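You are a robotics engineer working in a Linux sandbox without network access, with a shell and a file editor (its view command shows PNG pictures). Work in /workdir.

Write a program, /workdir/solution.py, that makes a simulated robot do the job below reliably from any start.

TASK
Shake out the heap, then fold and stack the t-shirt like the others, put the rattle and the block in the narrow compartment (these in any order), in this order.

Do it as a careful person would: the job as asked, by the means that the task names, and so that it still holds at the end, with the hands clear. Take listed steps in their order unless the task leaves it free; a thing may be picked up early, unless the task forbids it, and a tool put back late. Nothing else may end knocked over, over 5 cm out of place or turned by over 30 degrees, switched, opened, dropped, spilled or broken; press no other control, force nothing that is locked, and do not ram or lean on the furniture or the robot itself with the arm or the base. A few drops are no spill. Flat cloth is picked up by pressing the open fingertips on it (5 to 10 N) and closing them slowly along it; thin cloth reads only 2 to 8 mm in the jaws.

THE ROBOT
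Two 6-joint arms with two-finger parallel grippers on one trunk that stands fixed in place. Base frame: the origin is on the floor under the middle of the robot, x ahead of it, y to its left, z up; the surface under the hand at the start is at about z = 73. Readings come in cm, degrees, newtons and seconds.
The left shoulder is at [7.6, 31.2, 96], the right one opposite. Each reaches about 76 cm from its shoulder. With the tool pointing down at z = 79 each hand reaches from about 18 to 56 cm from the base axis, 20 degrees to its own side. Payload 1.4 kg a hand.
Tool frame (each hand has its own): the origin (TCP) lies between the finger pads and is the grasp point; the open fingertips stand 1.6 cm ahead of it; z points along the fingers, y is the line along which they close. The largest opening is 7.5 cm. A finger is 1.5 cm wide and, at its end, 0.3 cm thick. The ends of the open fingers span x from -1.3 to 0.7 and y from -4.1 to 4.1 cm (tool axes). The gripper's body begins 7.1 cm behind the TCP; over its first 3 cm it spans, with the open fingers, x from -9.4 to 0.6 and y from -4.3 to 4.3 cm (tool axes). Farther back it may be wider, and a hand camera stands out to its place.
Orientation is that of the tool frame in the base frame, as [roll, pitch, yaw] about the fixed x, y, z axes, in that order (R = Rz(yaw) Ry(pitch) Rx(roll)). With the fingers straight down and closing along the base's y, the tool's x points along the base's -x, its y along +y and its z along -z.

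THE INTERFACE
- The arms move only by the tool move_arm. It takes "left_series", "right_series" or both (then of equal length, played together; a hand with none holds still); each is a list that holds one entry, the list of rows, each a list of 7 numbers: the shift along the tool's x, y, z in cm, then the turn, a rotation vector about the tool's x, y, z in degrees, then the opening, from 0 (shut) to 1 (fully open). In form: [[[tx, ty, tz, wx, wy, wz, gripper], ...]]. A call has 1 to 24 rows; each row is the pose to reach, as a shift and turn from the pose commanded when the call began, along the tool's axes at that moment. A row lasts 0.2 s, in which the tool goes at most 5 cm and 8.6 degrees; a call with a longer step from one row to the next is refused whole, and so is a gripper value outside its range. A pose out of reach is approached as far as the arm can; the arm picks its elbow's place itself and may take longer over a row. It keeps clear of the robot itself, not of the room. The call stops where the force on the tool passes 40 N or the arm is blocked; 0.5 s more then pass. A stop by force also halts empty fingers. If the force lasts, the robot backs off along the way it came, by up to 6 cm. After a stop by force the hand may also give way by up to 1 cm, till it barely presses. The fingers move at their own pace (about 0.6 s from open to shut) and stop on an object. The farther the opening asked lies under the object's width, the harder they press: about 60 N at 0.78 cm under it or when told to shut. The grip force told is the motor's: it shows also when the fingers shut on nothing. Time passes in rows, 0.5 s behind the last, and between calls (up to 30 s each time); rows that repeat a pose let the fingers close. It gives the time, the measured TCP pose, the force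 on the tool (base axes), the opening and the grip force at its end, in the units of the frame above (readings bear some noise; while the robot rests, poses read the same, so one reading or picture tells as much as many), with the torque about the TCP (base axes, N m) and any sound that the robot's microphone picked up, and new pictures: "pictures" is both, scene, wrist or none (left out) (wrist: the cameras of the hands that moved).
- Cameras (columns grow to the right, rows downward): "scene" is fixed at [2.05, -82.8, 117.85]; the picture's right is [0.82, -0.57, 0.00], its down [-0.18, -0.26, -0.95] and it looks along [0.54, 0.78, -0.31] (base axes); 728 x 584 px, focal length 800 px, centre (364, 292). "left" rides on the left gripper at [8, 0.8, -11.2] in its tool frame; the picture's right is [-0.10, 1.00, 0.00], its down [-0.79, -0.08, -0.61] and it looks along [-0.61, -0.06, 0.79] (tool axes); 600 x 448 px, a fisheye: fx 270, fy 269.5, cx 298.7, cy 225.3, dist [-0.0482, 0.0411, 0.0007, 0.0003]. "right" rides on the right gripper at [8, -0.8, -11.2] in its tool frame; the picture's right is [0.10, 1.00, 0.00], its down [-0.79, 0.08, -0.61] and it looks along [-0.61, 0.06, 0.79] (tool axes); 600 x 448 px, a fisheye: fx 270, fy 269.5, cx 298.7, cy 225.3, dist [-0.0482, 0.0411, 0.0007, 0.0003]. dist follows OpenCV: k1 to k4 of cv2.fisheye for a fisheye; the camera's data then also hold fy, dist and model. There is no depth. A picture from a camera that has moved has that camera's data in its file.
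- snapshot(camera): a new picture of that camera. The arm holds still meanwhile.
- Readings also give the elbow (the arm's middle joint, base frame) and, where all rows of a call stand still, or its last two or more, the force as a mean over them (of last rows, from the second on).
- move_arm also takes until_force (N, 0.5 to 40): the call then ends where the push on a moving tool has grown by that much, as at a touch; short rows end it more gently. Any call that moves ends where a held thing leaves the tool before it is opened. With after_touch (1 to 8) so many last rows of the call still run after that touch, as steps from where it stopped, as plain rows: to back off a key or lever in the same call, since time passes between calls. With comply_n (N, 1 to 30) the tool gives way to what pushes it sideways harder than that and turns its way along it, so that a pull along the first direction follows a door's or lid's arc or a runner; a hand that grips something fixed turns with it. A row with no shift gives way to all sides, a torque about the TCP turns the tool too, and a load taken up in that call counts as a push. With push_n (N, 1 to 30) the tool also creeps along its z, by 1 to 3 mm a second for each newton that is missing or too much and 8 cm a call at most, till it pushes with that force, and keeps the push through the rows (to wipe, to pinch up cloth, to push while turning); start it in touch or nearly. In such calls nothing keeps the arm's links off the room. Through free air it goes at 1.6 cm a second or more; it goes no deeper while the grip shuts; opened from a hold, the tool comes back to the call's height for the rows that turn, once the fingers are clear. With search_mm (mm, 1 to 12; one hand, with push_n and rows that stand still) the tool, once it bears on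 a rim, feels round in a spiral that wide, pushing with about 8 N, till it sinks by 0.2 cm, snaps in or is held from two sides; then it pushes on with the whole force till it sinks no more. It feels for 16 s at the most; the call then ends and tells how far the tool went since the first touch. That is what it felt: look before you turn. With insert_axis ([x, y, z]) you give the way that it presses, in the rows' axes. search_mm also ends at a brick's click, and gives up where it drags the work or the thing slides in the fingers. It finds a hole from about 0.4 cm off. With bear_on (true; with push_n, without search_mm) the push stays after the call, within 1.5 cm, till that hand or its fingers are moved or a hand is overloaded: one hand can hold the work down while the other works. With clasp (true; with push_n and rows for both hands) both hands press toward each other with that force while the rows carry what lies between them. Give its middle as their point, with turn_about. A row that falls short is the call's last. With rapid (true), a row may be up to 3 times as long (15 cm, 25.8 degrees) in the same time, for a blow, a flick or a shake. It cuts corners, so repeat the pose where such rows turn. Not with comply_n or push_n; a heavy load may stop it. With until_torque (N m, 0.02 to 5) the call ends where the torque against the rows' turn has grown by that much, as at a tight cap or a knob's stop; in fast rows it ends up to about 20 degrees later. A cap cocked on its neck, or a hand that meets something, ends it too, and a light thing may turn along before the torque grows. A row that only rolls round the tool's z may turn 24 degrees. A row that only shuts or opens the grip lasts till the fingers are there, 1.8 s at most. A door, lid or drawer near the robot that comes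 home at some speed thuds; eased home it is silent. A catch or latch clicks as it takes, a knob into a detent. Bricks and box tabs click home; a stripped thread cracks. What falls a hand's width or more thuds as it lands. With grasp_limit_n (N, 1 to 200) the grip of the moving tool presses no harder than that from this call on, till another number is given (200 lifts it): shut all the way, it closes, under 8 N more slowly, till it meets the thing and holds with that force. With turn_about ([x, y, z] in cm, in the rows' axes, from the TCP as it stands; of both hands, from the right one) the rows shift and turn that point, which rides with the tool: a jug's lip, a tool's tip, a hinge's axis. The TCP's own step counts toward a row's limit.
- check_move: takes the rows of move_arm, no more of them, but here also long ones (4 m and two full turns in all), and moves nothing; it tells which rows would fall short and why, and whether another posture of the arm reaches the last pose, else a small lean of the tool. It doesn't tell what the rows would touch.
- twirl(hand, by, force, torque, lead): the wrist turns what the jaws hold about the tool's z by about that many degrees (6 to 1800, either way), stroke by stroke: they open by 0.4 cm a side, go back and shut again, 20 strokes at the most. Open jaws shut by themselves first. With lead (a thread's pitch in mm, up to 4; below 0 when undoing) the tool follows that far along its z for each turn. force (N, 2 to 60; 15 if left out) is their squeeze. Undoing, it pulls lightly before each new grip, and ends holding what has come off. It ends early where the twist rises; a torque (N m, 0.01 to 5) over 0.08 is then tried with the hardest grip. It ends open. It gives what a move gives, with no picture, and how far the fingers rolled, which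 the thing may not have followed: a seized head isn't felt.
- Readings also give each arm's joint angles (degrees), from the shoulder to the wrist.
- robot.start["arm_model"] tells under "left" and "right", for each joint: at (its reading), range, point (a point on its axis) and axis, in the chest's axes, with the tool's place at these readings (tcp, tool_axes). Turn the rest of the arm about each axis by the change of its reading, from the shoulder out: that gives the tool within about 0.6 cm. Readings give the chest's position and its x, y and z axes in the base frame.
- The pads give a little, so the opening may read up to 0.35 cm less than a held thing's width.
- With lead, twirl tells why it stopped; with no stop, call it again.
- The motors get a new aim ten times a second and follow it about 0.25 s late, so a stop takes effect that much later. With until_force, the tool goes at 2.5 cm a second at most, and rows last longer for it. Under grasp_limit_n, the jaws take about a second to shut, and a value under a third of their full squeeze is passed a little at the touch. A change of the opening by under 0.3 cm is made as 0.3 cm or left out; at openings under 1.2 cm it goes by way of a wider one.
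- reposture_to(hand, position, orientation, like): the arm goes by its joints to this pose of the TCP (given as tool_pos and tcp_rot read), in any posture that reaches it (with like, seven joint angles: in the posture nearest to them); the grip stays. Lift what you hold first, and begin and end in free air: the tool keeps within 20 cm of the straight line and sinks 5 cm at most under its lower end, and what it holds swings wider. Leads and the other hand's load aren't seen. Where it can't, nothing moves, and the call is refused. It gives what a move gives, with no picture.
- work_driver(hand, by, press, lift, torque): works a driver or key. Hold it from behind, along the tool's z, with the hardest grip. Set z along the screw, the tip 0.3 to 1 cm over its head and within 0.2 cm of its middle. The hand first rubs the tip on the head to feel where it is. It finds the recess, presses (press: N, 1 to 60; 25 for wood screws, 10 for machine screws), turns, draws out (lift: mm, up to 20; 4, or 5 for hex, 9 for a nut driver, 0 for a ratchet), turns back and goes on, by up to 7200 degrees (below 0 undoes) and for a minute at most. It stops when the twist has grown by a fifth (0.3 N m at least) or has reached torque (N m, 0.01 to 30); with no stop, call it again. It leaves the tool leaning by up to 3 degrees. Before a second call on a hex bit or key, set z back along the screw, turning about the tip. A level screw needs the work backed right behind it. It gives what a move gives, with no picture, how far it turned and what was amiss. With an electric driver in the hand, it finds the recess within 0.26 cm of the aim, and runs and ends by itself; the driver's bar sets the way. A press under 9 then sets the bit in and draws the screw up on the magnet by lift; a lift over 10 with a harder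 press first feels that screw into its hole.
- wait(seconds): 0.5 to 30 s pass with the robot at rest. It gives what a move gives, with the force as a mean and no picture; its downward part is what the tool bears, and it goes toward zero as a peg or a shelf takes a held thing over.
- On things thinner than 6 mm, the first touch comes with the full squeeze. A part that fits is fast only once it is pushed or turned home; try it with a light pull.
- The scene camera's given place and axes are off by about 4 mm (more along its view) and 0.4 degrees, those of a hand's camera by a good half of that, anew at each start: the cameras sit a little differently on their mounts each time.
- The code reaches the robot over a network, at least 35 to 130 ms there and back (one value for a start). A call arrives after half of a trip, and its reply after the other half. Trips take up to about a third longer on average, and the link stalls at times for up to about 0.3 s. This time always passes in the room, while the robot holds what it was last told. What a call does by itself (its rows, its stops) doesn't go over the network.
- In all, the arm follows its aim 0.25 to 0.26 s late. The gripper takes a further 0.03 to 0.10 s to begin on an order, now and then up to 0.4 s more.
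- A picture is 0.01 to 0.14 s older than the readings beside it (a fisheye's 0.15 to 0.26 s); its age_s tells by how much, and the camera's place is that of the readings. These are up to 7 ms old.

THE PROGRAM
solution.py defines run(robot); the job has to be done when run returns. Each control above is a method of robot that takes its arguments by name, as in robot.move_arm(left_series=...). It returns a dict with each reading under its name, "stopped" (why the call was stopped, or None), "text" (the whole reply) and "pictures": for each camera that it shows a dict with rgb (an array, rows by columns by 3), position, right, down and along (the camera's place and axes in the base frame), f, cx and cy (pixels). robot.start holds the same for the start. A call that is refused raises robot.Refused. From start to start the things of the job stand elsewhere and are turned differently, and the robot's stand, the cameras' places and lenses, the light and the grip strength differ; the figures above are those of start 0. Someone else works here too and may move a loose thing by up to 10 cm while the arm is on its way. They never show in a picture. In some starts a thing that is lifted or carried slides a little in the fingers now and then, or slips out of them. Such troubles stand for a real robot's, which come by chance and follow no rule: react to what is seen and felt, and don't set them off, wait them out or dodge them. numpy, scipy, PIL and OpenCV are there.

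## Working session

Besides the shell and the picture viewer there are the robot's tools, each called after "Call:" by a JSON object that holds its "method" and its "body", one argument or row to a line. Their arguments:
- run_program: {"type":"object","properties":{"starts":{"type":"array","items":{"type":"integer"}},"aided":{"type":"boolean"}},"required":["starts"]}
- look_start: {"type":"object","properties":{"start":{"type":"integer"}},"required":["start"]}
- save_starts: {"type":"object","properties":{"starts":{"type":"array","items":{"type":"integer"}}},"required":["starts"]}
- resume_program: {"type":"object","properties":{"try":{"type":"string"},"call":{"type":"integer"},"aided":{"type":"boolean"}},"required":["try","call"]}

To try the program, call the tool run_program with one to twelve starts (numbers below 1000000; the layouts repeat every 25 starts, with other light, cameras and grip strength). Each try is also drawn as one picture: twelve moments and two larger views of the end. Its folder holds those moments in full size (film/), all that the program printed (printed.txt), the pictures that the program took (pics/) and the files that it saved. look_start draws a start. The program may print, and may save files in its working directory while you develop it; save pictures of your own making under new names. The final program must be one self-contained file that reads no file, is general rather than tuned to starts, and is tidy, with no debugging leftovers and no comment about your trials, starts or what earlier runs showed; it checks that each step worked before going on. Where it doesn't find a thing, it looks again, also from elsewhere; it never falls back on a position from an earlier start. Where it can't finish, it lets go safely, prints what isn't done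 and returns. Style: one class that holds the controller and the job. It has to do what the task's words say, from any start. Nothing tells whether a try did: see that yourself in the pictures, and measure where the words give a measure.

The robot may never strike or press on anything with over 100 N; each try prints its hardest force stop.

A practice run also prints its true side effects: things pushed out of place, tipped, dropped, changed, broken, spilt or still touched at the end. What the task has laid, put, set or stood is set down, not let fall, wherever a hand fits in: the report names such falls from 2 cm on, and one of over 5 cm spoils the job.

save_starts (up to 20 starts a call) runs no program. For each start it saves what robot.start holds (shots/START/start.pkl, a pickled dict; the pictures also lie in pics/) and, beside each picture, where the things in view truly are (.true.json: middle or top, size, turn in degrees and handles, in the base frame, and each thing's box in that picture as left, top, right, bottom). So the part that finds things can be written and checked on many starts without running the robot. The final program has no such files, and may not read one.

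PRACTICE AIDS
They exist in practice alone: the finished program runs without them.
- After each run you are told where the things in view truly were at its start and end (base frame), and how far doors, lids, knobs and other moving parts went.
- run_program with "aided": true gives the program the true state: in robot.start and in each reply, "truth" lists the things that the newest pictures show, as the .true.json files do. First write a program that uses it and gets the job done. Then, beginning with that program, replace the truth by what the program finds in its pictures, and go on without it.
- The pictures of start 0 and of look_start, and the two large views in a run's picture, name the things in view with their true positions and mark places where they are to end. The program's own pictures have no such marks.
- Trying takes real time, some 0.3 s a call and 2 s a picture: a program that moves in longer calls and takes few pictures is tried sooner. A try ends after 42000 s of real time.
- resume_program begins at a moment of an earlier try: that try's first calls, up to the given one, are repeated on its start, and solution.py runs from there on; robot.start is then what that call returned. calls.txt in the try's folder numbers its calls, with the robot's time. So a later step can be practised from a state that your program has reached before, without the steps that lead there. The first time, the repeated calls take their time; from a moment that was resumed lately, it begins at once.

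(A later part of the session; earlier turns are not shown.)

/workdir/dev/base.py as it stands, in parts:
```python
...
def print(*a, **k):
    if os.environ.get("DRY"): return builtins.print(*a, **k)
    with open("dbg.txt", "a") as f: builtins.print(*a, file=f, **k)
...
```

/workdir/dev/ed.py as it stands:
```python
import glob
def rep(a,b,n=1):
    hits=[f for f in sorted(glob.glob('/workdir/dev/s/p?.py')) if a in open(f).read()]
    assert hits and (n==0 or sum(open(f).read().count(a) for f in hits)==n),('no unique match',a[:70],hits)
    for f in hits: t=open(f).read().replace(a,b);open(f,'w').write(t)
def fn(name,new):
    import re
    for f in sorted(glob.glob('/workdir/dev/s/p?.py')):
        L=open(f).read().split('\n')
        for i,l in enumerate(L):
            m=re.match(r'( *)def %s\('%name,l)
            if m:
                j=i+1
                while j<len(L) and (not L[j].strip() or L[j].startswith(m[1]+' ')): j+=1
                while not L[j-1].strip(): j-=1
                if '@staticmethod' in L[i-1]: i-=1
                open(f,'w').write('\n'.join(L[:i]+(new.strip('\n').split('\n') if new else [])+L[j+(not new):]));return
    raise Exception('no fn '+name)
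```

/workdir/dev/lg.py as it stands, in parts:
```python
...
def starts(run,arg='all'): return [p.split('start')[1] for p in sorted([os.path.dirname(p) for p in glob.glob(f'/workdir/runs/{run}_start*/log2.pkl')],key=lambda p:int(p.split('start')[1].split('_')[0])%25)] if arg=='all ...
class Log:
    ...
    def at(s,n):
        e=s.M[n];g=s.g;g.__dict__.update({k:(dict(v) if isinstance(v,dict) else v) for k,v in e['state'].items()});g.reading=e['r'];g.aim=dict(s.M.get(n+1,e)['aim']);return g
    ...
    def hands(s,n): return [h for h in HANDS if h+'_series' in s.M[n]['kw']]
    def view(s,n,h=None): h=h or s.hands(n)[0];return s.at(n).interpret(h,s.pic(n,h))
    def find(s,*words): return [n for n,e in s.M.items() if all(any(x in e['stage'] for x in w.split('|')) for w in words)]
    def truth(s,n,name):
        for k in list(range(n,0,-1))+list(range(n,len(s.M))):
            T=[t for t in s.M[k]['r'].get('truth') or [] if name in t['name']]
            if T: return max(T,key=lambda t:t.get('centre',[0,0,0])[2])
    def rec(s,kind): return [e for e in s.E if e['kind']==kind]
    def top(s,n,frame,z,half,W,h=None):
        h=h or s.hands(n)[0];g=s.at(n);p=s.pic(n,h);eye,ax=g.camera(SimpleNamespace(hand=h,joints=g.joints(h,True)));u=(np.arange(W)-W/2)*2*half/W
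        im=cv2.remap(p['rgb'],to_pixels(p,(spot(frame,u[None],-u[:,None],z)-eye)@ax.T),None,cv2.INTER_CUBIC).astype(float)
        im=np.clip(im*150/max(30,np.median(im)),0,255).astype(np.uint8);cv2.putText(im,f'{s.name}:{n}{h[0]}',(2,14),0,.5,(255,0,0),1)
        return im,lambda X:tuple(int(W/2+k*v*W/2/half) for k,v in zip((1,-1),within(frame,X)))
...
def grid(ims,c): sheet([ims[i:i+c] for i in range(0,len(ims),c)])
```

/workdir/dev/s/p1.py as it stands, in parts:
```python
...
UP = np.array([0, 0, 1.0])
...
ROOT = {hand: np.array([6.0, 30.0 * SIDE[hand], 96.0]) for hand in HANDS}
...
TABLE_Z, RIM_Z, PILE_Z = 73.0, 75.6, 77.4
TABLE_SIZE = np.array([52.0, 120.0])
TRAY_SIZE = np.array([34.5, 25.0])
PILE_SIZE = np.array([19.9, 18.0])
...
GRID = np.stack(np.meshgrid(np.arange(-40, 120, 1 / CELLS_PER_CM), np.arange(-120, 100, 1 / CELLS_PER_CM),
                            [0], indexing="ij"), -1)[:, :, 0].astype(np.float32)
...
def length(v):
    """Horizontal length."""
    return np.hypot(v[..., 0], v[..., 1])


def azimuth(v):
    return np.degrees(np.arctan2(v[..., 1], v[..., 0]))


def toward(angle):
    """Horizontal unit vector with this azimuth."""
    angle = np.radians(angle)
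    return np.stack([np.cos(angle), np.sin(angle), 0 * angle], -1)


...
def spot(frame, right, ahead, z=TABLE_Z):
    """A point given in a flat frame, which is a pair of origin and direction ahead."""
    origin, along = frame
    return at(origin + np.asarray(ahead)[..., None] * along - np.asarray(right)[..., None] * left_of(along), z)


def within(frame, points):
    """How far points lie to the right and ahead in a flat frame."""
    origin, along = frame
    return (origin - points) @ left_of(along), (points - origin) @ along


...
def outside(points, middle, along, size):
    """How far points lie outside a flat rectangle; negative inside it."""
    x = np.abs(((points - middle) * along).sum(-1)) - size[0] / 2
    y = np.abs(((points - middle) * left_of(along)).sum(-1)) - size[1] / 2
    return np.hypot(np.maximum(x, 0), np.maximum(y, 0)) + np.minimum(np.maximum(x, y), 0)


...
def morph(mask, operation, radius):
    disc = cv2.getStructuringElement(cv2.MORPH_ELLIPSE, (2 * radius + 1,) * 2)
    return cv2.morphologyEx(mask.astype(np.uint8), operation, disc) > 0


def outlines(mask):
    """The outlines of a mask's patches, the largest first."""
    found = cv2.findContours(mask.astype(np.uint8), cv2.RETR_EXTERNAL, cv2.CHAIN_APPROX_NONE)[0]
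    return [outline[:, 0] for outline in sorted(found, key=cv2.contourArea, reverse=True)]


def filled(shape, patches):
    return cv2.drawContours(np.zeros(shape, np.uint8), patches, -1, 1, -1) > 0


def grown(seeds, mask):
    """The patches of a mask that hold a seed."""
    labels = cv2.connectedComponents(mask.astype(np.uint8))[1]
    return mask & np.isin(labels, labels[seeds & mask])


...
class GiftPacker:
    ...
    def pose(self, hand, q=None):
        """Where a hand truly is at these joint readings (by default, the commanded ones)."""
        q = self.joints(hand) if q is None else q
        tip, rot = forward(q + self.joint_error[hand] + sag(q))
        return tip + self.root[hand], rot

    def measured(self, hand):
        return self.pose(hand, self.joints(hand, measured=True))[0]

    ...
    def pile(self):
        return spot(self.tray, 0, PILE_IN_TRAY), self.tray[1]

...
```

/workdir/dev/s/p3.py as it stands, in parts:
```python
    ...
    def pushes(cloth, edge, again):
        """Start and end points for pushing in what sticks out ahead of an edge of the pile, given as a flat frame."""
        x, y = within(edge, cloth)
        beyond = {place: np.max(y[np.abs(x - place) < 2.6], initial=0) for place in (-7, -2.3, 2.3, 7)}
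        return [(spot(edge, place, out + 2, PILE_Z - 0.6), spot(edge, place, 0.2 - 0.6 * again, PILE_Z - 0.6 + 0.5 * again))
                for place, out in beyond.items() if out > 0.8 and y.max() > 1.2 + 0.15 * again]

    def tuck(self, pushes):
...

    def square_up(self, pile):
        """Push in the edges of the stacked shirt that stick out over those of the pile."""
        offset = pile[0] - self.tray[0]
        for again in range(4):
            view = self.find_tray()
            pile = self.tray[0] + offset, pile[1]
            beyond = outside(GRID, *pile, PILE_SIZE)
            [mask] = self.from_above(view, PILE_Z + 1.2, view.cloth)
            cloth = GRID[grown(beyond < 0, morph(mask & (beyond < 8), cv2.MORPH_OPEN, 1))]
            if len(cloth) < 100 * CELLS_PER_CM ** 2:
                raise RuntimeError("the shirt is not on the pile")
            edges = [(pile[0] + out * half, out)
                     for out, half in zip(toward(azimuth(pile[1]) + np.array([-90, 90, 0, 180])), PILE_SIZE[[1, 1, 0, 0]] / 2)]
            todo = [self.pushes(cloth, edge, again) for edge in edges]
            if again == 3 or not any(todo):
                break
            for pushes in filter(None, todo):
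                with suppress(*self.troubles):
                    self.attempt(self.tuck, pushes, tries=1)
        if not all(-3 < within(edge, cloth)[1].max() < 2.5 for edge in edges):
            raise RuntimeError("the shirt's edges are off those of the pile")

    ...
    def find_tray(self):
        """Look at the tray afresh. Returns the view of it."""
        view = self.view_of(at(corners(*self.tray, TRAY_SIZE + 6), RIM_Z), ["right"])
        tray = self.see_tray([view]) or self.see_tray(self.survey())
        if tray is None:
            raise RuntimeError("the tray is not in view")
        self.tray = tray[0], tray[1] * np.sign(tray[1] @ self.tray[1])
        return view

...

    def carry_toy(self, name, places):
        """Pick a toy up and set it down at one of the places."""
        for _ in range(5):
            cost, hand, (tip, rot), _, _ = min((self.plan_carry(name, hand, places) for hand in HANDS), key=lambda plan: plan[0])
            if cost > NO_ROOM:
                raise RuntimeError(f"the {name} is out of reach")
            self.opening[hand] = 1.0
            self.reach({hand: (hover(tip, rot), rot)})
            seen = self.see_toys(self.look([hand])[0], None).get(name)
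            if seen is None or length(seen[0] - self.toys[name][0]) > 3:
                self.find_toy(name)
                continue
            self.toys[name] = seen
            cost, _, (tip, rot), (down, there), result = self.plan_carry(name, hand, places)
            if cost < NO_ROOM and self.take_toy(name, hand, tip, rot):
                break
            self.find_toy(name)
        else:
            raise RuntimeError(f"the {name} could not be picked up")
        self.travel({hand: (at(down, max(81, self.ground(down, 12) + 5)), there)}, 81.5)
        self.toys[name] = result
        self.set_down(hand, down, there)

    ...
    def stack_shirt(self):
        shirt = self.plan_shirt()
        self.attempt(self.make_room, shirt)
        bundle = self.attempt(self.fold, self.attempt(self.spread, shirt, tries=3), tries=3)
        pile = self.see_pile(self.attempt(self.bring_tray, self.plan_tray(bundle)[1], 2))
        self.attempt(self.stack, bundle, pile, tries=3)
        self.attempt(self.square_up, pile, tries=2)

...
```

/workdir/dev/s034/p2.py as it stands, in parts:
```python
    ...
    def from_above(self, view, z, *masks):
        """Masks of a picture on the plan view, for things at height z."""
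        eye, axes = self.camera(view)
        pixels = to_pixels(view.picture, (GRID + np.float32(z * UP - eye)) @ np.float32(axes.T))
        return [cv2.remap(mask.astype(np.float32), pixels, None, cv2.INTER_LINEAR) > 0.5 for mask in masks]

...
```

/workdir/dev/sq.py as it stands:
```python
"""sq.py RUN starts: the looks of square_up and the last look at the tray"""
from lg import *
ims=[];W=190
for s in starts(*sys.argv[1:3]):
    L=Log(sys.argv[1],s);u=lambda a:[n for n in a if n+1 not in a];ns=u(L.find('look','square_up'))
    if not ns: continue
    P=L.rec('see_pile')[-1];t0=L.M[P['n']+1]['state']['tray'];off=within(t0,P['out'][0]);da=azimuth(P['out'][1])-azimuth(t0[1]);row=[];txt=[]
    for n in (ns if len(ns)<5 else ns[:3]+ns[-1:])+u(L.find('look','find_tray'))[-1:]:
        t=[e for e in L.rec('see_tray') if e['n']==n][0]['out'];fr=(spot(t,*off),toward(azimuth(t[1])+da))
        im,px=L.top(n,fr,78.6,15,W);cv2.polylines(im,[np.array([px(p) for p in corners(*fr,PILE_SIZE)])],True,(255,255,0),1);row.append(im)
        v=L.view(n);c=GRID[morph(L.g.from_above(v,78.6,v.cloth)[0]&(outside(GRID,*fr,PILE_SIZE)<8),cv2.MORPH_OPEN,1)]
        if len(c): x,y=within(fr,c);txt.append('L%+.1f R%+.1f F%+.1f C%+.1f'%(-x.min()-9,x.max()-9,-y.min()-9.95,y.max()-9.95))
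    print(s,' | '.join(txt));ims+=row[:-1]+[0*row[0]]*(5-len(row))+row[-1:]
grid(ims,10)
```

View /tmp/v.png

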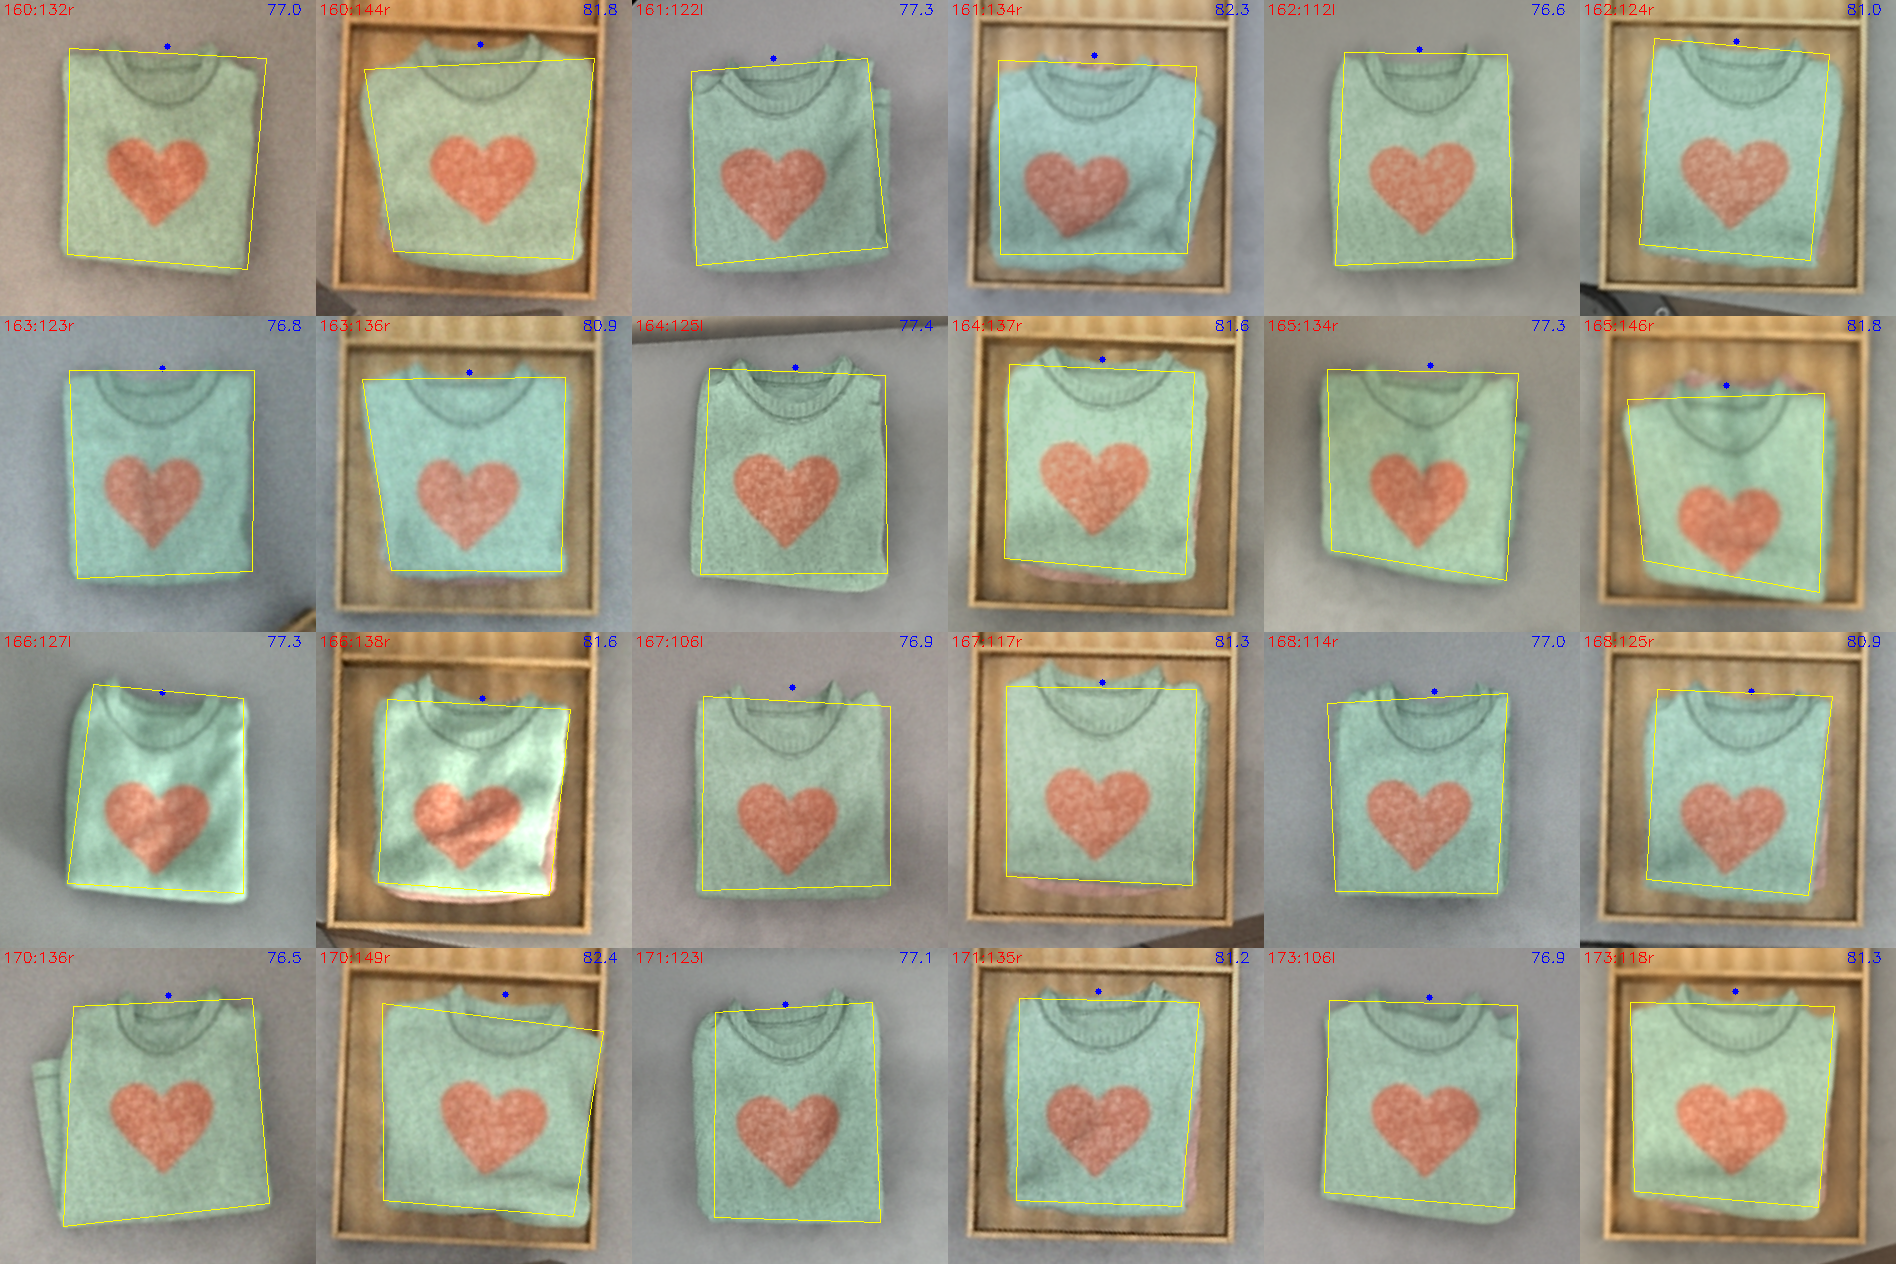

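```bash
cd /workdir/dev; python fv.py 034 160,161,165,170; cp /tmp/v.png /tmp/a.png; python sq.py 034 160,161,165,170 >/dev/null; python - <<'E'
import cv2,numpy as np
a,b=cv2.imread('/tmp/a.png'),cv2.imread('/tmp/v.png');w=max(a.shape[1],b.shape[1])
p=lambda x:np.pad(x,((0,0),(0,w-x.shape[1]),(0,0)))
cv2.imwrite('/tmp/v.png',np.vstack([p(a),p(b)]))
E
```

```text
(no output)
```

View /tmp/v.png

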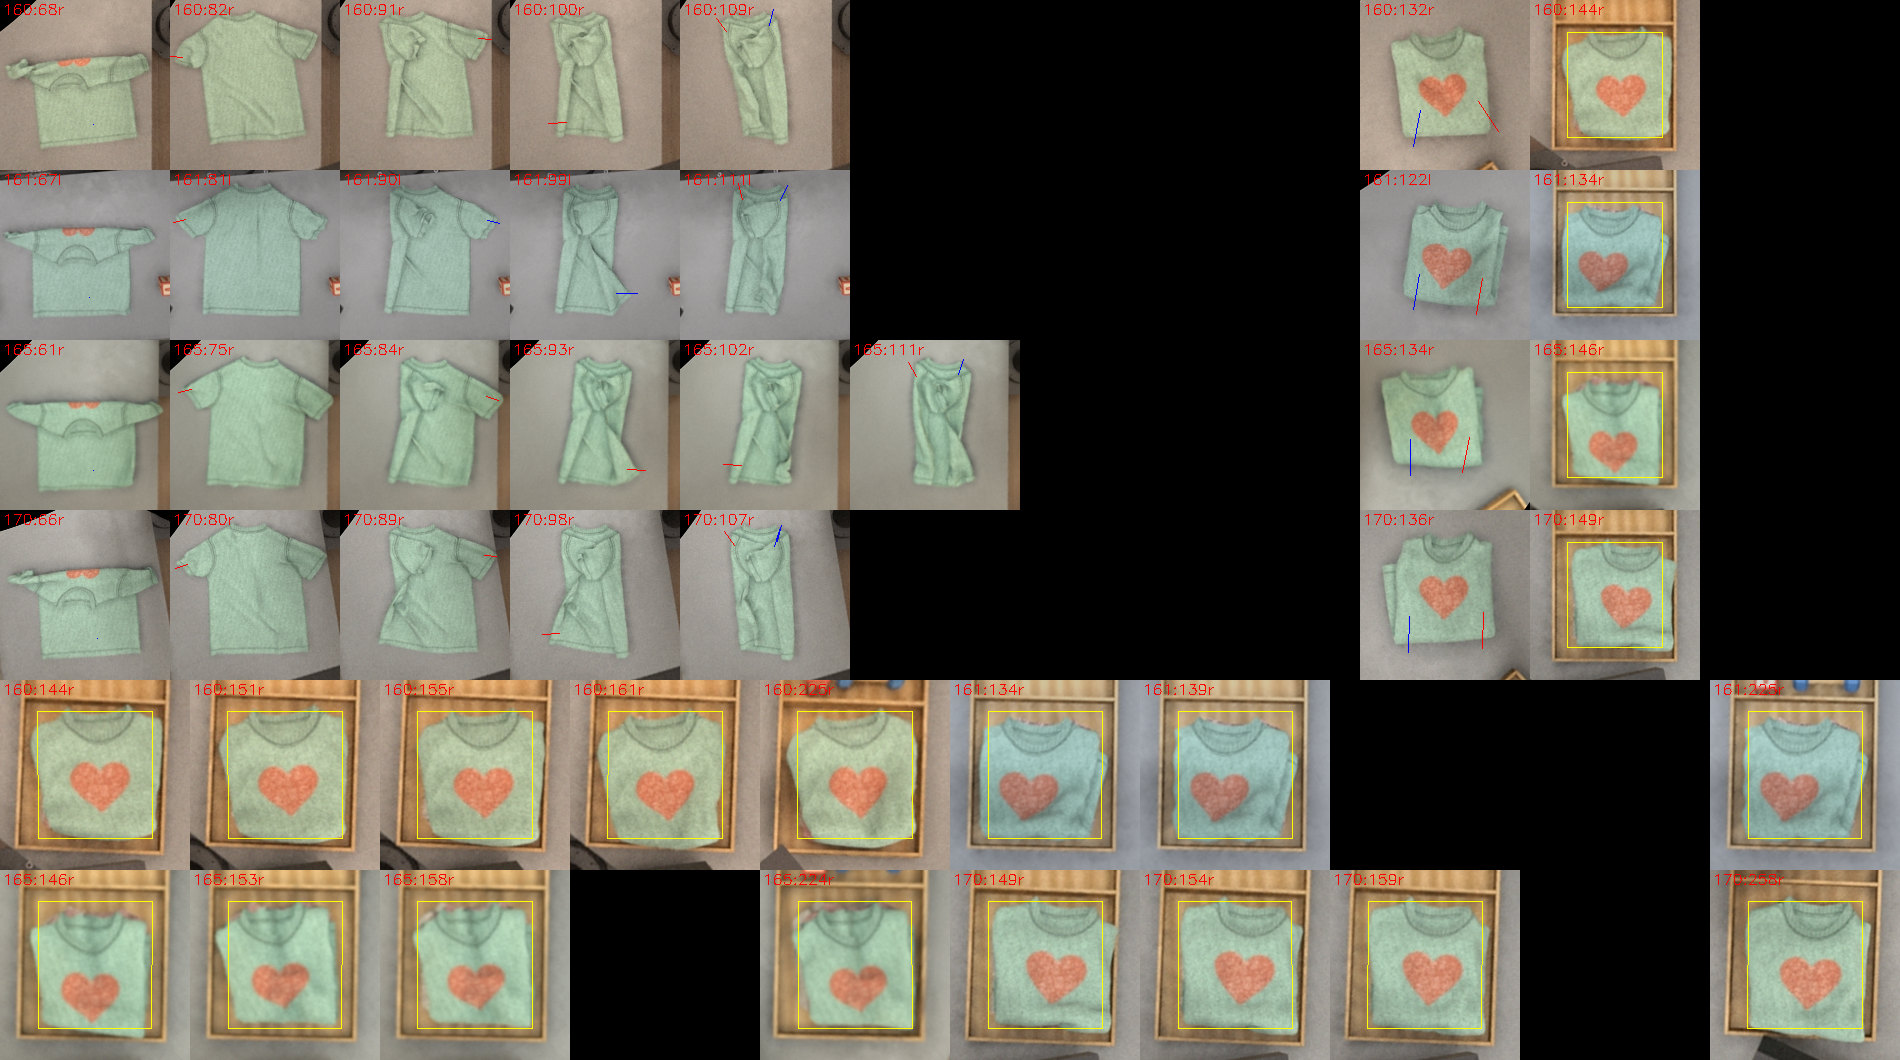

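```bash
cd /workdir/dev; cat > t60.py <<'E'
"""neatness of the last square_up look: size, own protrusions, fill, collar offset"""
from lg import *
R=[]
for run in sys.argv[1].split(','):
  for s in starts(run):
    L=Log(run,s);ns=L.find('look','square_up')
    if not ns: continue
    last=[n for n in ns if n>=ns[-1]-2 and all(k in ns for k in range(n,ns[-1]))];v,n=min(((L.view(n),n) for n in last),key=lambda a:a[0].glare);g=L.at(n)
    P=L.rec('see_pile')[-1];t0=L.M[P['n']+1]['state']['tray'];off=within(t0,P['out'][0]);da=azimuth(P['out'][1])-azimuth(t0[1])
    t=[e for e in L.rec('see_tray') if e['n']==ns[-1]][0]['out'];fr=(spot(t,*off),toward(azimuth(t[1])+da))
    b=outside(GRID,*fr,PILE_SIZE);m=grown(b<0,morph(g.from_above(v,79.0,v.cloth)[0]&(b<8),cv2.MORPH_OPEN,1));m=filled(m.shape,outlines(m)[:1]);c=GRID[m]
    x,y=within(fr,c)
    ys=np.arange(y.min()+1,y.max()-1,.5);xs=np.arange(x.min()+1,x.max()-1,.5)
    Lp=np.array([-x[abs(y-k)<.3].min() for k in ys]);Rp=np.array([x[abs(y-k)<.3].max() for k in ys]);Fp=np.array([-y[abs(x-k)<.3].min() for k in xs]);Cp=np.array([y[abs(x-k)<.3].max() for k in xs])
    pr=np.array([p.max()-np.median(p) for p in (Lp,Rp,Fp,Cp)])
    (_,(a,bb),_)=cv2.minAreaRect(np.float32(c[:,:2]));fill=len(c)/16/((a+.25)*(bb+.25))
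    T=L.truth(ns[-1],'green');nk=within(fr,np.array(T['neck']))[0]-within(fr,np.array(T['corners']))[0].mean()
    R.append((pr[:3].max(),f"{run}:{s:<3} size {np.ptp(x):.1f}x{np.ptp(y):.1f} edges {np.array([-x.min()-9,x.max()-9,-y.min()-9.95,y.max()-9.95])} out {pr} fill {fill:.2f} neck {nk:+.1f} top {T['top_z']}"))
R.sort();[print(r[1]) for r in R[::-1]]
E
python t60.py 032,033,034
```

```text
Traceback (most recent call last):
  File "/workdir/dev/t60.py", line 16, in <module>
    (_,(a,bb),_)=cv2.minAreaRect(np.float32(c[:,:2]));fill=len(c)/16/((a+.25)*(bb+.25))
                 ~~~~~~~~~~~~~~~^^^^^^^^^^^^^^^^^^^^^
cv2.error: OpenCV(4.12.0) /io/opencv/modules/imgproc/src/convhull.cpp:143: error: (-215:Assertion failed) total >= 0 && (depth == CV_32F || depth == CV_32S) in function 'convexHull'
```

```bash
cd /workdir/dev; sed -i 's/np.float32(c\[:,:2\])/np.float32(c[:,:2]).copy()/' t60.py; python t60.py 032,033,034
```

```text
033:158 size 19.2x21.7 edges [0.4 0.8 1.6 0.2] out [1.  0.6 1.8 0.9] fill 0.74 neck +0.3 top 81.3
034:165 size 18.9x19.2 edges [ 0.6  0.3 -0.3 -0.4] out [1.6 0.4 0.6 1. ] fill 0.82 neck -1.2 top 81.9
034:160 size 19.9x21.6 edges [1.6 0.3 1.6 0.1] out [1.6 0.8 0.6 1.3] fill 0.81 neck -0.6 top 82.2
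033:153 size 19.0x20.6 edges [0.2 0.9 0.5 0.2] out [0.7 1.  1.5 1.1] fill 0.82 neck -0.7 top 81.3
032:135 size 18.9x19.4 edges [-0.   0.9  0.  -0.5] out [0.4 1.4 0.6 1.4] fill 0.83 neck +1.2 top 82.3
034:161 size 19.6x19.1 edges [ 0.9  0.7  0.3 -1.1] out [0.4 1.4 0.3 1.1] fill 0.84 neck -0.2 top 82.2
032:136 size 18.7x20.7 edges [-0.7  1.4  0.4  0.4] out [0.5 1.4 0.4 1.5] fill 0.87 neck +2.0 top 80.9
033:151 size 19.4x19.8 edges [ 1.1  0.3  0.9 -1. ] out [0.4 1.3 0.2 1.2] fill 0.86 neck +0.4 top 82.0
033:202 size 19.4x19.6 edges [ 0.6  0.8  1.2 -1.5] out [0.3 1.3 0.3 1.1] fill 0.85 neck +0.0 top 81.8
033:150 size 18.1x19.8 edges [ 0.9 -0.8 -1.   0.9] out [0.4 1.2 0.7 1.2] fill 0.86 neck +0.8 top 81.0
034:163 size 18.4x18.7 edges [ 0.9 -0.5 -0.5 -0.7] out [1.2 0.3 0.2 1. ] fill 0.85 neck -0.0 top 80.9
032:148 size 18.9x20.3 edges [-0.1  1.   0.3  0.1] out [0.3 1.1 1.1 0.8] fill 0.85 neck +0.0 top 81.3
034:173 size 18.3x20.5 edges [ 0.5 -0.2  0.1  0.6] out [0.3 1.1 0.8 1.2] fill 0.84 neck +0.5 top 81.3
032:137 size 17.5x20.4 edges [-1.   0.5 -0.   0.6] out [0.2 0.7 1.1 0.7] fill 0.88 neck +1.4 top 81.4
032:143 size 17.7x19.9 edges [-0.1 -0.2  0.7 -0.7] out [0.5 1.1 0.4 1.3] fill 0.88 neck +0.3 top 81.4
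032:140 size 19.5x19.0 edges [ 0.9  0.6 -0.1 -0.7] out [1.1 0.6 0.2 1.1] fill 0.85 neck -0.8 top 81.1
033:159 size 17.9x19.7 edges [ 0.6 -0.6 -1.3  1.1] out [1.  0.5 0.2 1.2] fill 0.85 neck +0.8 top 80.9
034:171 size 17.7x20.4 edges [ 0.  -0.3 -0.3  0.8] out [0.4 1.  0.2 1.1] fill 0.86 neck -0.5 top 81.2
034:166 size 17.3x19.3 edges [-0.3 -0.4 -0.9  0.3] out [0.3 1.  0.3 2. ] fill 0.83 neck +1.0 top 81.6
033:131 size 18.0x19.5 edges [ 0.6 -0.6 -0.6  0.2] out [1.  0.2 0.4 0.8] fill 0.86 neck -0.0 top 81.1
033:141 size 17.2x20.2 edges [-1.3  0.5  0.5 -0.1] out [0.3 1.  0.8 1.3] fill 0.87 neck +0.3 top 81.8
032:132 size 18.3x19.7 edges [-0.5  0.8 -0.7  0.5] out [0.4 1.  0.7 1. ] fill 0.84 neck +0.4 top 81.3
032:129 size 18.8x20.6 edges [0.  0.8 0.2 0.6] out [0.8 0.6 0.9 1.2] fill 0.83 neck -0.6 top 81.2
033:145 size 20.0x20.7 edges [0.8 1.2 0.4 0.4] out [0.9 0.6 0.5 1.2] fill 0.85 neck -1.7 top 81.5
033:169 size 19.5x19.8 edges [ 0.6  0.9 -0.8  0.7] out [0.9 0.6 0.3 1. ] fill 0.86 neck -1.0 top 81.2
034:164 size 17.8x20.3 edges [-0.1 -0.1 -0.   0.4] out [0.2 0.9 0.7 0.8] fill 0.86 neck +0.3 top 81.6
033:138 size 17.4x20.4 edges [-1.   0.4  0.7 -0.2] out [0.4 0.8 0.6 1.1] fill 0.84 neck +1.5 top 82.3
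032:130 size 17.0x19.2 edges [-0.1 -0.8 -0.7 -0.1] out [0.2 0.8 0.3 1. ] fill 0.87 neck +1.1 top 81.4
032:149 size 18.6x20.3 edges [ 0.2  0.4 -0.   0.5] out [0.5 0.8 0.7 1.1] fill 0.85 neck +0.7 top 81.2
034:162 size 17.7x20.3 edges [-0.5  0.2 -0.2  0.6] out [0.2 0.8 0.3 1.1] fill 0.88 neck +0.3 top 81.0
033:146 size 16.6x20.1 edges [ 0.6 -2.  -0.7  0.9] out [0.7 0.4 0.4 0.6] fill 0.87 neck -0.0 top 81.8
034:170 size 18.9x21.2 edges [0.  0.8 1.  0.3] out [0.5 0.7 0.6 1.2] fill 0.86 neck +1.6 top 82.1
034:168 size 16.2x19.4 edges [-0.8 -1.  -0.1 -0.5] out [0.2 0.5 0.2 1.4] fill 0.89 neck +1.3 top 80.9
034:167 size 18.0x19.2 edges [-0.   0.1 -1.4  0.7] out [0.2 0.5 0.5 0.9] fill 0.88 neck +0.2 top 81.3
032:139 size 16.6x19.4 edges [-0.8 -0.5 -0.3 -0.1] out [0.2 0.5 0.5 1. ] fill 0.86 neck +0.7 top 81.8
032:142 size 17.7x19.2 edges [ 0.1 -0.4 -1.1  0.4] out [0.2 0.5 0.2 1.4] fill 0.87 neck +0.7 top 81.5
```

```bash
cd /workdir/dev; python - <<'E'
from ed import *
rep('''                for place, out in beyond.items() if out > 0.8 and y.max() > 1.2 + 0.15 * again]
''','''                for place, out in beyond.items() if out > 0.8]
''')
rep('''            beyond = outside(GRID, *pile, PILE_SIZE)
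            [mask] = self.from_above(view, PILE_Z + 1.2, view.cloth)
            cloth = GRID[grown(beyond < 0, morph(mask & (beyond < 8), cv2.MORPH_OPEN, 1))]
''','''            off = outside(GRID, *pile, PILE_SIZE)
            [mask] = self.from_above(view, PILE_Z + 1.2, view.cloth)
            cloth = GRID[grown(off < 0, morph(mask & (off < 8), cv2.MORPH_OPEN, 1))]
''')
rep('''            edges = [(pile[0] + out * half, out)
                     for out, half in zip(toward(azimuth(pile[1]) + np.array([-90, 90, 0, 180])), PILE_SIZE[[1, 1, 0, 0]] / 2)]
            todo = [self.pushes(cloth, edge, again) for edge in edges]
''','''            ways = toward(azimuth(pile[1]) + np.array([-90, 90, 0, 180]))
            edges = [(pile[0] + way * half, way) for way, half in zip(ways, PILE_SIZE[[1, 1, 0, 0]] / 2)]
            overhangs = np.array([within(edge, cloth)[1].max() for edge in edges])
            lopsided = overhangs > overhangs[[1, 0, 3, 2]] + 1
            wanted = (overhangs > 1.2 + 0.15 * again) & (lopsided | (again == 0))
            todo = [self.pushes(cloth, edge, again) for edge, push in zip(edges, wanted) if push]
''')
rep('''        if not all(-3 < within(edge, cloth)[1].max() < 2.5 for edge in edges):
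''','''        if np.abs(overhangs).max() > 2.5:
''')
E
cat > t61.py <<'E'
from lg import *
R=[]
for run in sys.argv[1].split(','):
  for s in starts(run):
    L=Log(run,s);ns=L.find('look','smooth');A=[e for e in L.rec('align') if 'smooth' in e['stage']]
    if not A: continue
    f=A[-1]['out'];im,px=L.top(A[-1]['n'],(spot(f,0,20),f[1]),73.5,29,158);R.append((int(s)%25,im))
R.sort(key=lambda r:r[0]);grid([r[1] for r in R],12)
E
python t61.py 030,031,032,033,034
```

```text
(no output)
```

View /tmp/v.png

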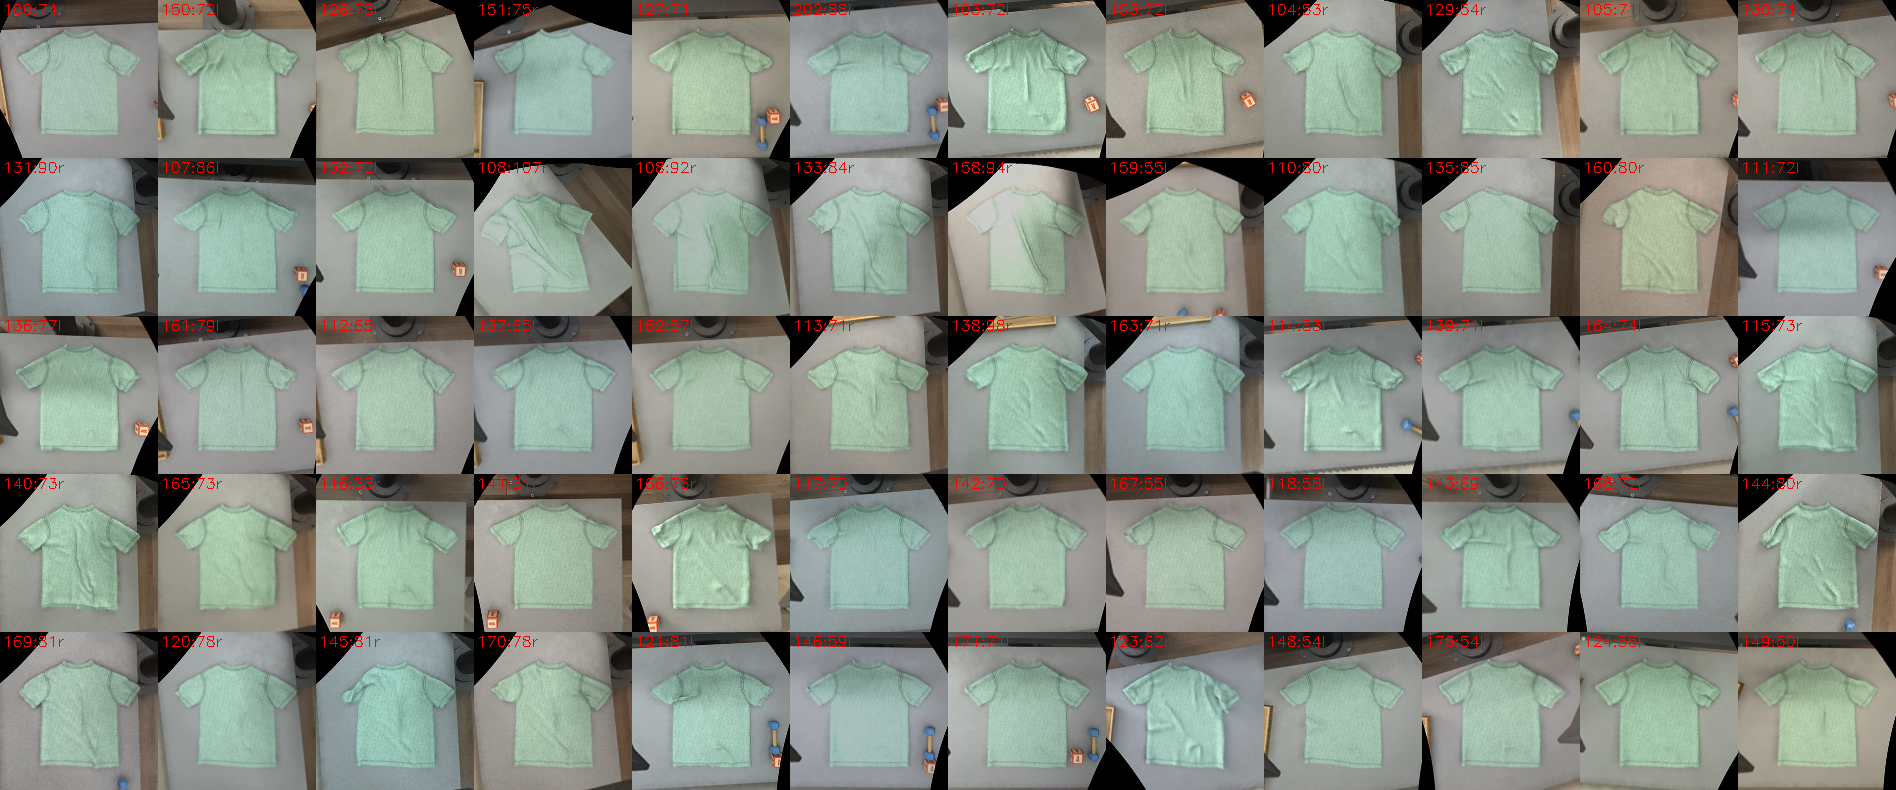

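```bash
cd /workdir/dev; cat > t62.py <<'E'
from lg import *
for a in sys.argv[1:]:
    run,s=a.split(':');L=Log(run,s);A=[e for e in L.rec('align') if 'smooth' in e['stage']];f=A[0]['out'];print(a,'along',round(azimuth(f[1])),'hold dist',length(spot(f,3,5.5)-ROOT['left']).round(1))
    for n in [n for n in L.find('brush') if n<=A[1]['n']]:
        g=L.at(n);e=L.M[n];m=g.measured('left');r=g.measured('right');z=g.pose('left')[1][:,2]
        print('  ',n,e['stage'][-1],'L',np.array(within(f,m)),m[2].round(1),'aim',np.array(within(f,g.pose('left')[0])),g.pose('left')[0][2].round(1),'F',e['r']['left_force'],'z',np.array(within((0*UP,f[1]),z)),'R',np.array(within(f,r)),r[2].round(1))
E
python t62.py 033:158 031:133 034:165 034:163 | cut -c1-190
```

```text
033:158 along -148 hold dist 68.2
   83 travel L [4.7 6.2] 79.4 aim [4.6 6.2] 79.2 F [-3.1, 2.2, 1.0] z [-0.7 -0.1] R [-2.6 10.1] 80.2
   84 lower L [4.2 5.9] 73.6 aim [6.1 6.8] 70.5 F [0.3, -0.3, 4.0] z [-0.7 -0.1] R [-2.6 10.1] 80.2
   85 brush L [4.2 6. ] 73.6 aim [6.1 6.8] 70.5 F [-0.3, 0.0, 4.3] z [-0.7 -0.1] R [-2.9  9.9] 74.9
   86 brush L [4.2 6. ] 73.6 aim [6.1 6.8] 70.5 F [0.9, -1.0, 3.8] z [-0.7 -0.1] R [-5.1 38.8] 79.8
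   87 brush L [4.2 6. ] 73.6 aim [6.1 6.8] 70.5 F [0.4, 0.1, 4.5] z [-0.7 -0.1] R [-1.9 15. ] 75.2
   88 brush L [4.2 6. ] 73.6 aim [6.1 6.8] 70.5 F [0.2, -0.8, 3.3] z [-0.7 -0.1] R [21.  33.5] 80.2
   89 brush L [4.2 6. ] 73.6 aim [6.1 6.8] 70.5 F [1.1, 0.2, 4.0] z [-0.7 -0.1] R [ 2.2 21.8] 75.0
   90 brush L [4.2 6. ] 73.6 aim [6.1 6.8] 70.5 F [-0.1, -0.3, 3.4] z [-0.7 -0.1] R [ 6.3 38. ] 79.8
   91 brush L [4.2 6. ] 73.6 aim [6.1 6.8] 70.5 F [1.1, 0.2, 3.3] z [-0.7 -0.1] R [-7.8 26.9] 80.7
   92 shift L [6.  6.8] 79.0 aim [6.1 6.8] 79.5 F [-0.3, 0.6, -0.6] z [-0.7 -0.1] R [-7.9 26.8] 80.8
031:133 along -137 hold dist 66.3
   73 travel L [3.  5.5] 79.4 aim [3.  5.5] 79.2 F [1.7, -0.7, 0.3] z [-0.7  0. ] R [-2.7 10. ] 80.2
   74 lower L [2.5 5.4] 73.5 aim [4.6 5.8] 70.5 F [1.0, -0.7, 4.4] z [-0.7  0. ] R [-2.7 10.1] 80.2
   75 brush L [2.5 5.4] 73.5 aim [4.6 5.8] 70.5 F [0.2, -0.5, 3.5] z [-0.7  0. ] R [-2.7  9.8] 75.2
   76 brush L [2.6 5.4] 73.5 aim [4.6 5.8] 70.5 F [0.4, -0.4, 3.1] z [-0.7  0. ] R [-4.8 38.8] 79.9
   77 brush L [2.5 5.4] 73.5 aim [4.6 5.8] 70.5 F [-0.1, -0.7, 3.3] z [-0.7  0. ] R [-2.1 15. ] 75.5
   78 brush L [2.5 5.5] 73.5 aim [4.6 5.8] 70.5 F [0.7, 0.9, 3.6] z [-0.7  0. ] R [20.9 33.5] 80.3
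   79 brush L [2.5 5.5] 73.5 aim [4.6 5.8] 70.5 F [-0.2, 0.1, 2.9] z [-0.7  0. ] R [ 2.2 21.5] 75.1
   80 brush L [2.6 5.5] 73.5 aim [4.6 5.8] 70.5 F [0.2, 0.3, 3.1] z [-0.7  0. ] R [ 6.5 38. ] 80.0
   81 brush L [2.5 5.5] 73.5 aim [4.6 5.8] 70.5 F [0.4, -0.3, 3.4] z [-0.7  0. ] R [-8.  27.2] 81.2
   82 shift L [4.6 5.9] 79.4 aim [4.6 5.8] 79.5 F [4.0, -2.3, -1.0] z [-0.7  0. ] R [-8.1 27.1] 81.2
034:165 along -137 hold dist 62.1
   62 travel L [3.4 5.6] 79.4 aim [3.  5.5] 79.2 F [0.1, 0.2, 0.2] z [-0.7 -0.1] R [-2.7 10.1] 80.0
   63 lower L [2.3 5.4] 73.6 aim [4.6 5.8] 70.5 F [0.1, 0.5, 4.6] z [-0.7 -0.1] R [-2.7 10. ] 80.1
   64 brush L [2.3 5.4] 73.6 aim [4.6 5.8] 70.5 F [-0.8, 0.2, 4.8] z [-0.7 -0.1] R [-2.8  9.9] 75.1
   65 brush L [2.3 5.3] 73.6 aim [4.6 5.8] 70.5 F [-0.2, -0.6, 3.8] z [-0.7 -0.1] R [-5.1 39. ] 79.9
   66 brush L [2.3 5.4] 73.6 aim [4.6 5.8] 70.5 F [0.6, -0.4, 4.6] z [-0.7 -0.1] R [-2.  15.1] 75.5
   67 brush L [2.3 5.4] 73.6 aim [4.6 5.8] 70.5 F [-0.3, -0.5, 3.6] z [-0.7 -0.1] R [21.  33.4] 80.4
   68 brush L [2.3 5.4] 73.6 aim [4.6 5.8] 70.5 F [0.6, -0.7, 4.3] z [-0.7 -0.1] R [ 2.  21.3] 75.0
   69 brush L [2.3 5.4] 73.6 aim [4.6 5.8] 70.5 F [0.5, -0.6, 3.4] z [-0.7 -0.1] R [ 6.3 38.1] 79.9
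   70 brush L [2.3 5.4] 73.6 aim [4.6 5.8] 70.5 F [0.5, 0.5, 3.6] z [-0.7 -0.1] R [-7.9 26.9] 81.2
   71 shift L [4.8 5.9] 79.1 aim [4.6 5.8] 79.5 F [1.3, -1.2, -1.0] z [-0.7 -0.1] R [-7.9 27. ] 81.2
034:163 along -133 hold dist 60.5
   60 travel L [3.2 5.5] 79.4 aim [3.  5.5] 79.2 F [0.6, 0.2, 0.0] z [-0.7  0. ] R [-2.8 10. ] 80.3
   61 lower L [2.5 5.3] 73.4 aim [4.6 5.7] 70.5 F [-1.1, 0.7, 4.5] z [-0.7  0. ] R [-2.8 10. ] 80.3
   62 brush L [2.5 5.3] 73.4 aim [4.6 5.7] 70.5 F [-1.6, 0.4, 4.7] z [-0.7  0. ] R [-2.8 10. ] 75.0
   63 brush L [2.5 5.3] 73.4 aim [4.6 5.7] 70.5 F [0.0, -0.3, 3.8] z [-0.7  0. ] R [-4.9 39. ] 79.6
   64 brush L [2.5 5.3] 73.4 aim [4.6 5.7] 70.5 F [-1.0, 0.6, 4.1] z [-0.7  0. ] R [-2.3 15.1] 75.5
   65 brush L [2.5 5.3] 73.4 aim [4.6 5.7] 70.5 F [-0.8, -0.3, 3.8] z [-0.7  0. ] R [20.9 33.5] 80.2
   66 brush L [2.5 5.3] 73.4 aim [4.6 5.7] 70.5 F [-0.8, 0.4, 4.3] z [-0.7  0. ] R [ 2.1 21.6] 74.9
   67 brush L [2.5 5.4] 73.5 aim [4.6 5.7] 70.5 F [-0.6, -0.3, 2.7] z [-0.7  0. ] R [ 6.5 38. ] 79.9
   68 brush L [2.5 5.4] 73.5 aim [4.6 5.7] 70.5 F [-0.6, -0.3, 4.6] z [-0.7  0. ] R [-7.9 27.2] 81.1
   69 shift L [4.7 5.5] 79.3 aim [4.6 5.7] 79.5 F [0.3, -1.0, -1.4] z [-0.7  0. ] R [-7.9 27.2] 81.2
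```

```bash
cd /workdir/dev; cat > t63.py <<'E'
from lg import *
tot=over=near=0
for run in sys.argv[1].split(','):
  for s in starts(run):
    L=Log(run,s);o=[]
    for n in L.find('carry_toy'):
        e=L.M[n]
        if e['stage'][-2:]!=['carry_toy','travel'] and not e['r']['stopped']: continue
        h=L.hands(n)[0];g=L.at(n);tip0,rot0=e['aim'][h];rows=np.array(e['kw'][h+'_series'][0]);P=tip0+rows[:,:3]@rot0.T
        d=outside(P,*g.pile(),PILE_SIZE);t=outside(P,*g.tray,TRAY_SIZE);b=outside(P,*g.table,TABLE_SIZE)
        if g.stacked: tot+=len(d);over+=(d<0).sum();near+=(d<3).sum()
        if g.stacked and (d<2).any(): o.append(f'{(d<0).sum()}/{(d<3).sum()}/{len(d)}')
        if (b>-2).any(): o.append(f'edge{(b>-2).sum()}/{len(b)}')
        if e['r']['stopped']:
            m=g.measured(h);o.append(f"[{e['stage'][-1]} {e['r']['stopped'][11:18]} of {len(d)} pile {outside(m,*g.pile(),PILE_SIZE):.0f} z {m[2]:.0f}]")
    if o: print(run,s,*o)
print(tot,over,near)
E
python t63.py 030,031,032,033,034
```

```text
030 105 0/2/9
030 107 [shift row 4 ( of 4 pile 60 z 81] [shift row 4 ( of 4 pile 15 z 81] 0/6/24
030 112 0/4/16
030 114 1/4/14
030 117 1/3/11
031 126 2/5/16
031 120 [shift row 5 ( of 5 pile 28 z 74]
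031 121 [shift row 4 ( of 4 pile 66 z 81]
031 123 [shift row 4 ( of 4 pile 15 z 81] 1/3/9
031 124 1/5/15
032 130 1/5/16
032 139 1/4/14
032 142 0/2/9
032 148 1/5/17
032 149 2/4/14
033 151 3/6/15
033 159 0/3/15
033 138 [travel row 23  of 23 pile 18 z 81]
033 145 [jaws row 1 ( of 1 pile 12 z 75]
034 161 0/5/16
034 164 [shift row 4 ( of 4 pile 14 z 80] 2/5/15
034 167 0/2/9
034 170 [travel row 9 ( of 13 pile 14 z 84]
034 171 1/5/16
034 173 2/5/15
2220 19 95
```

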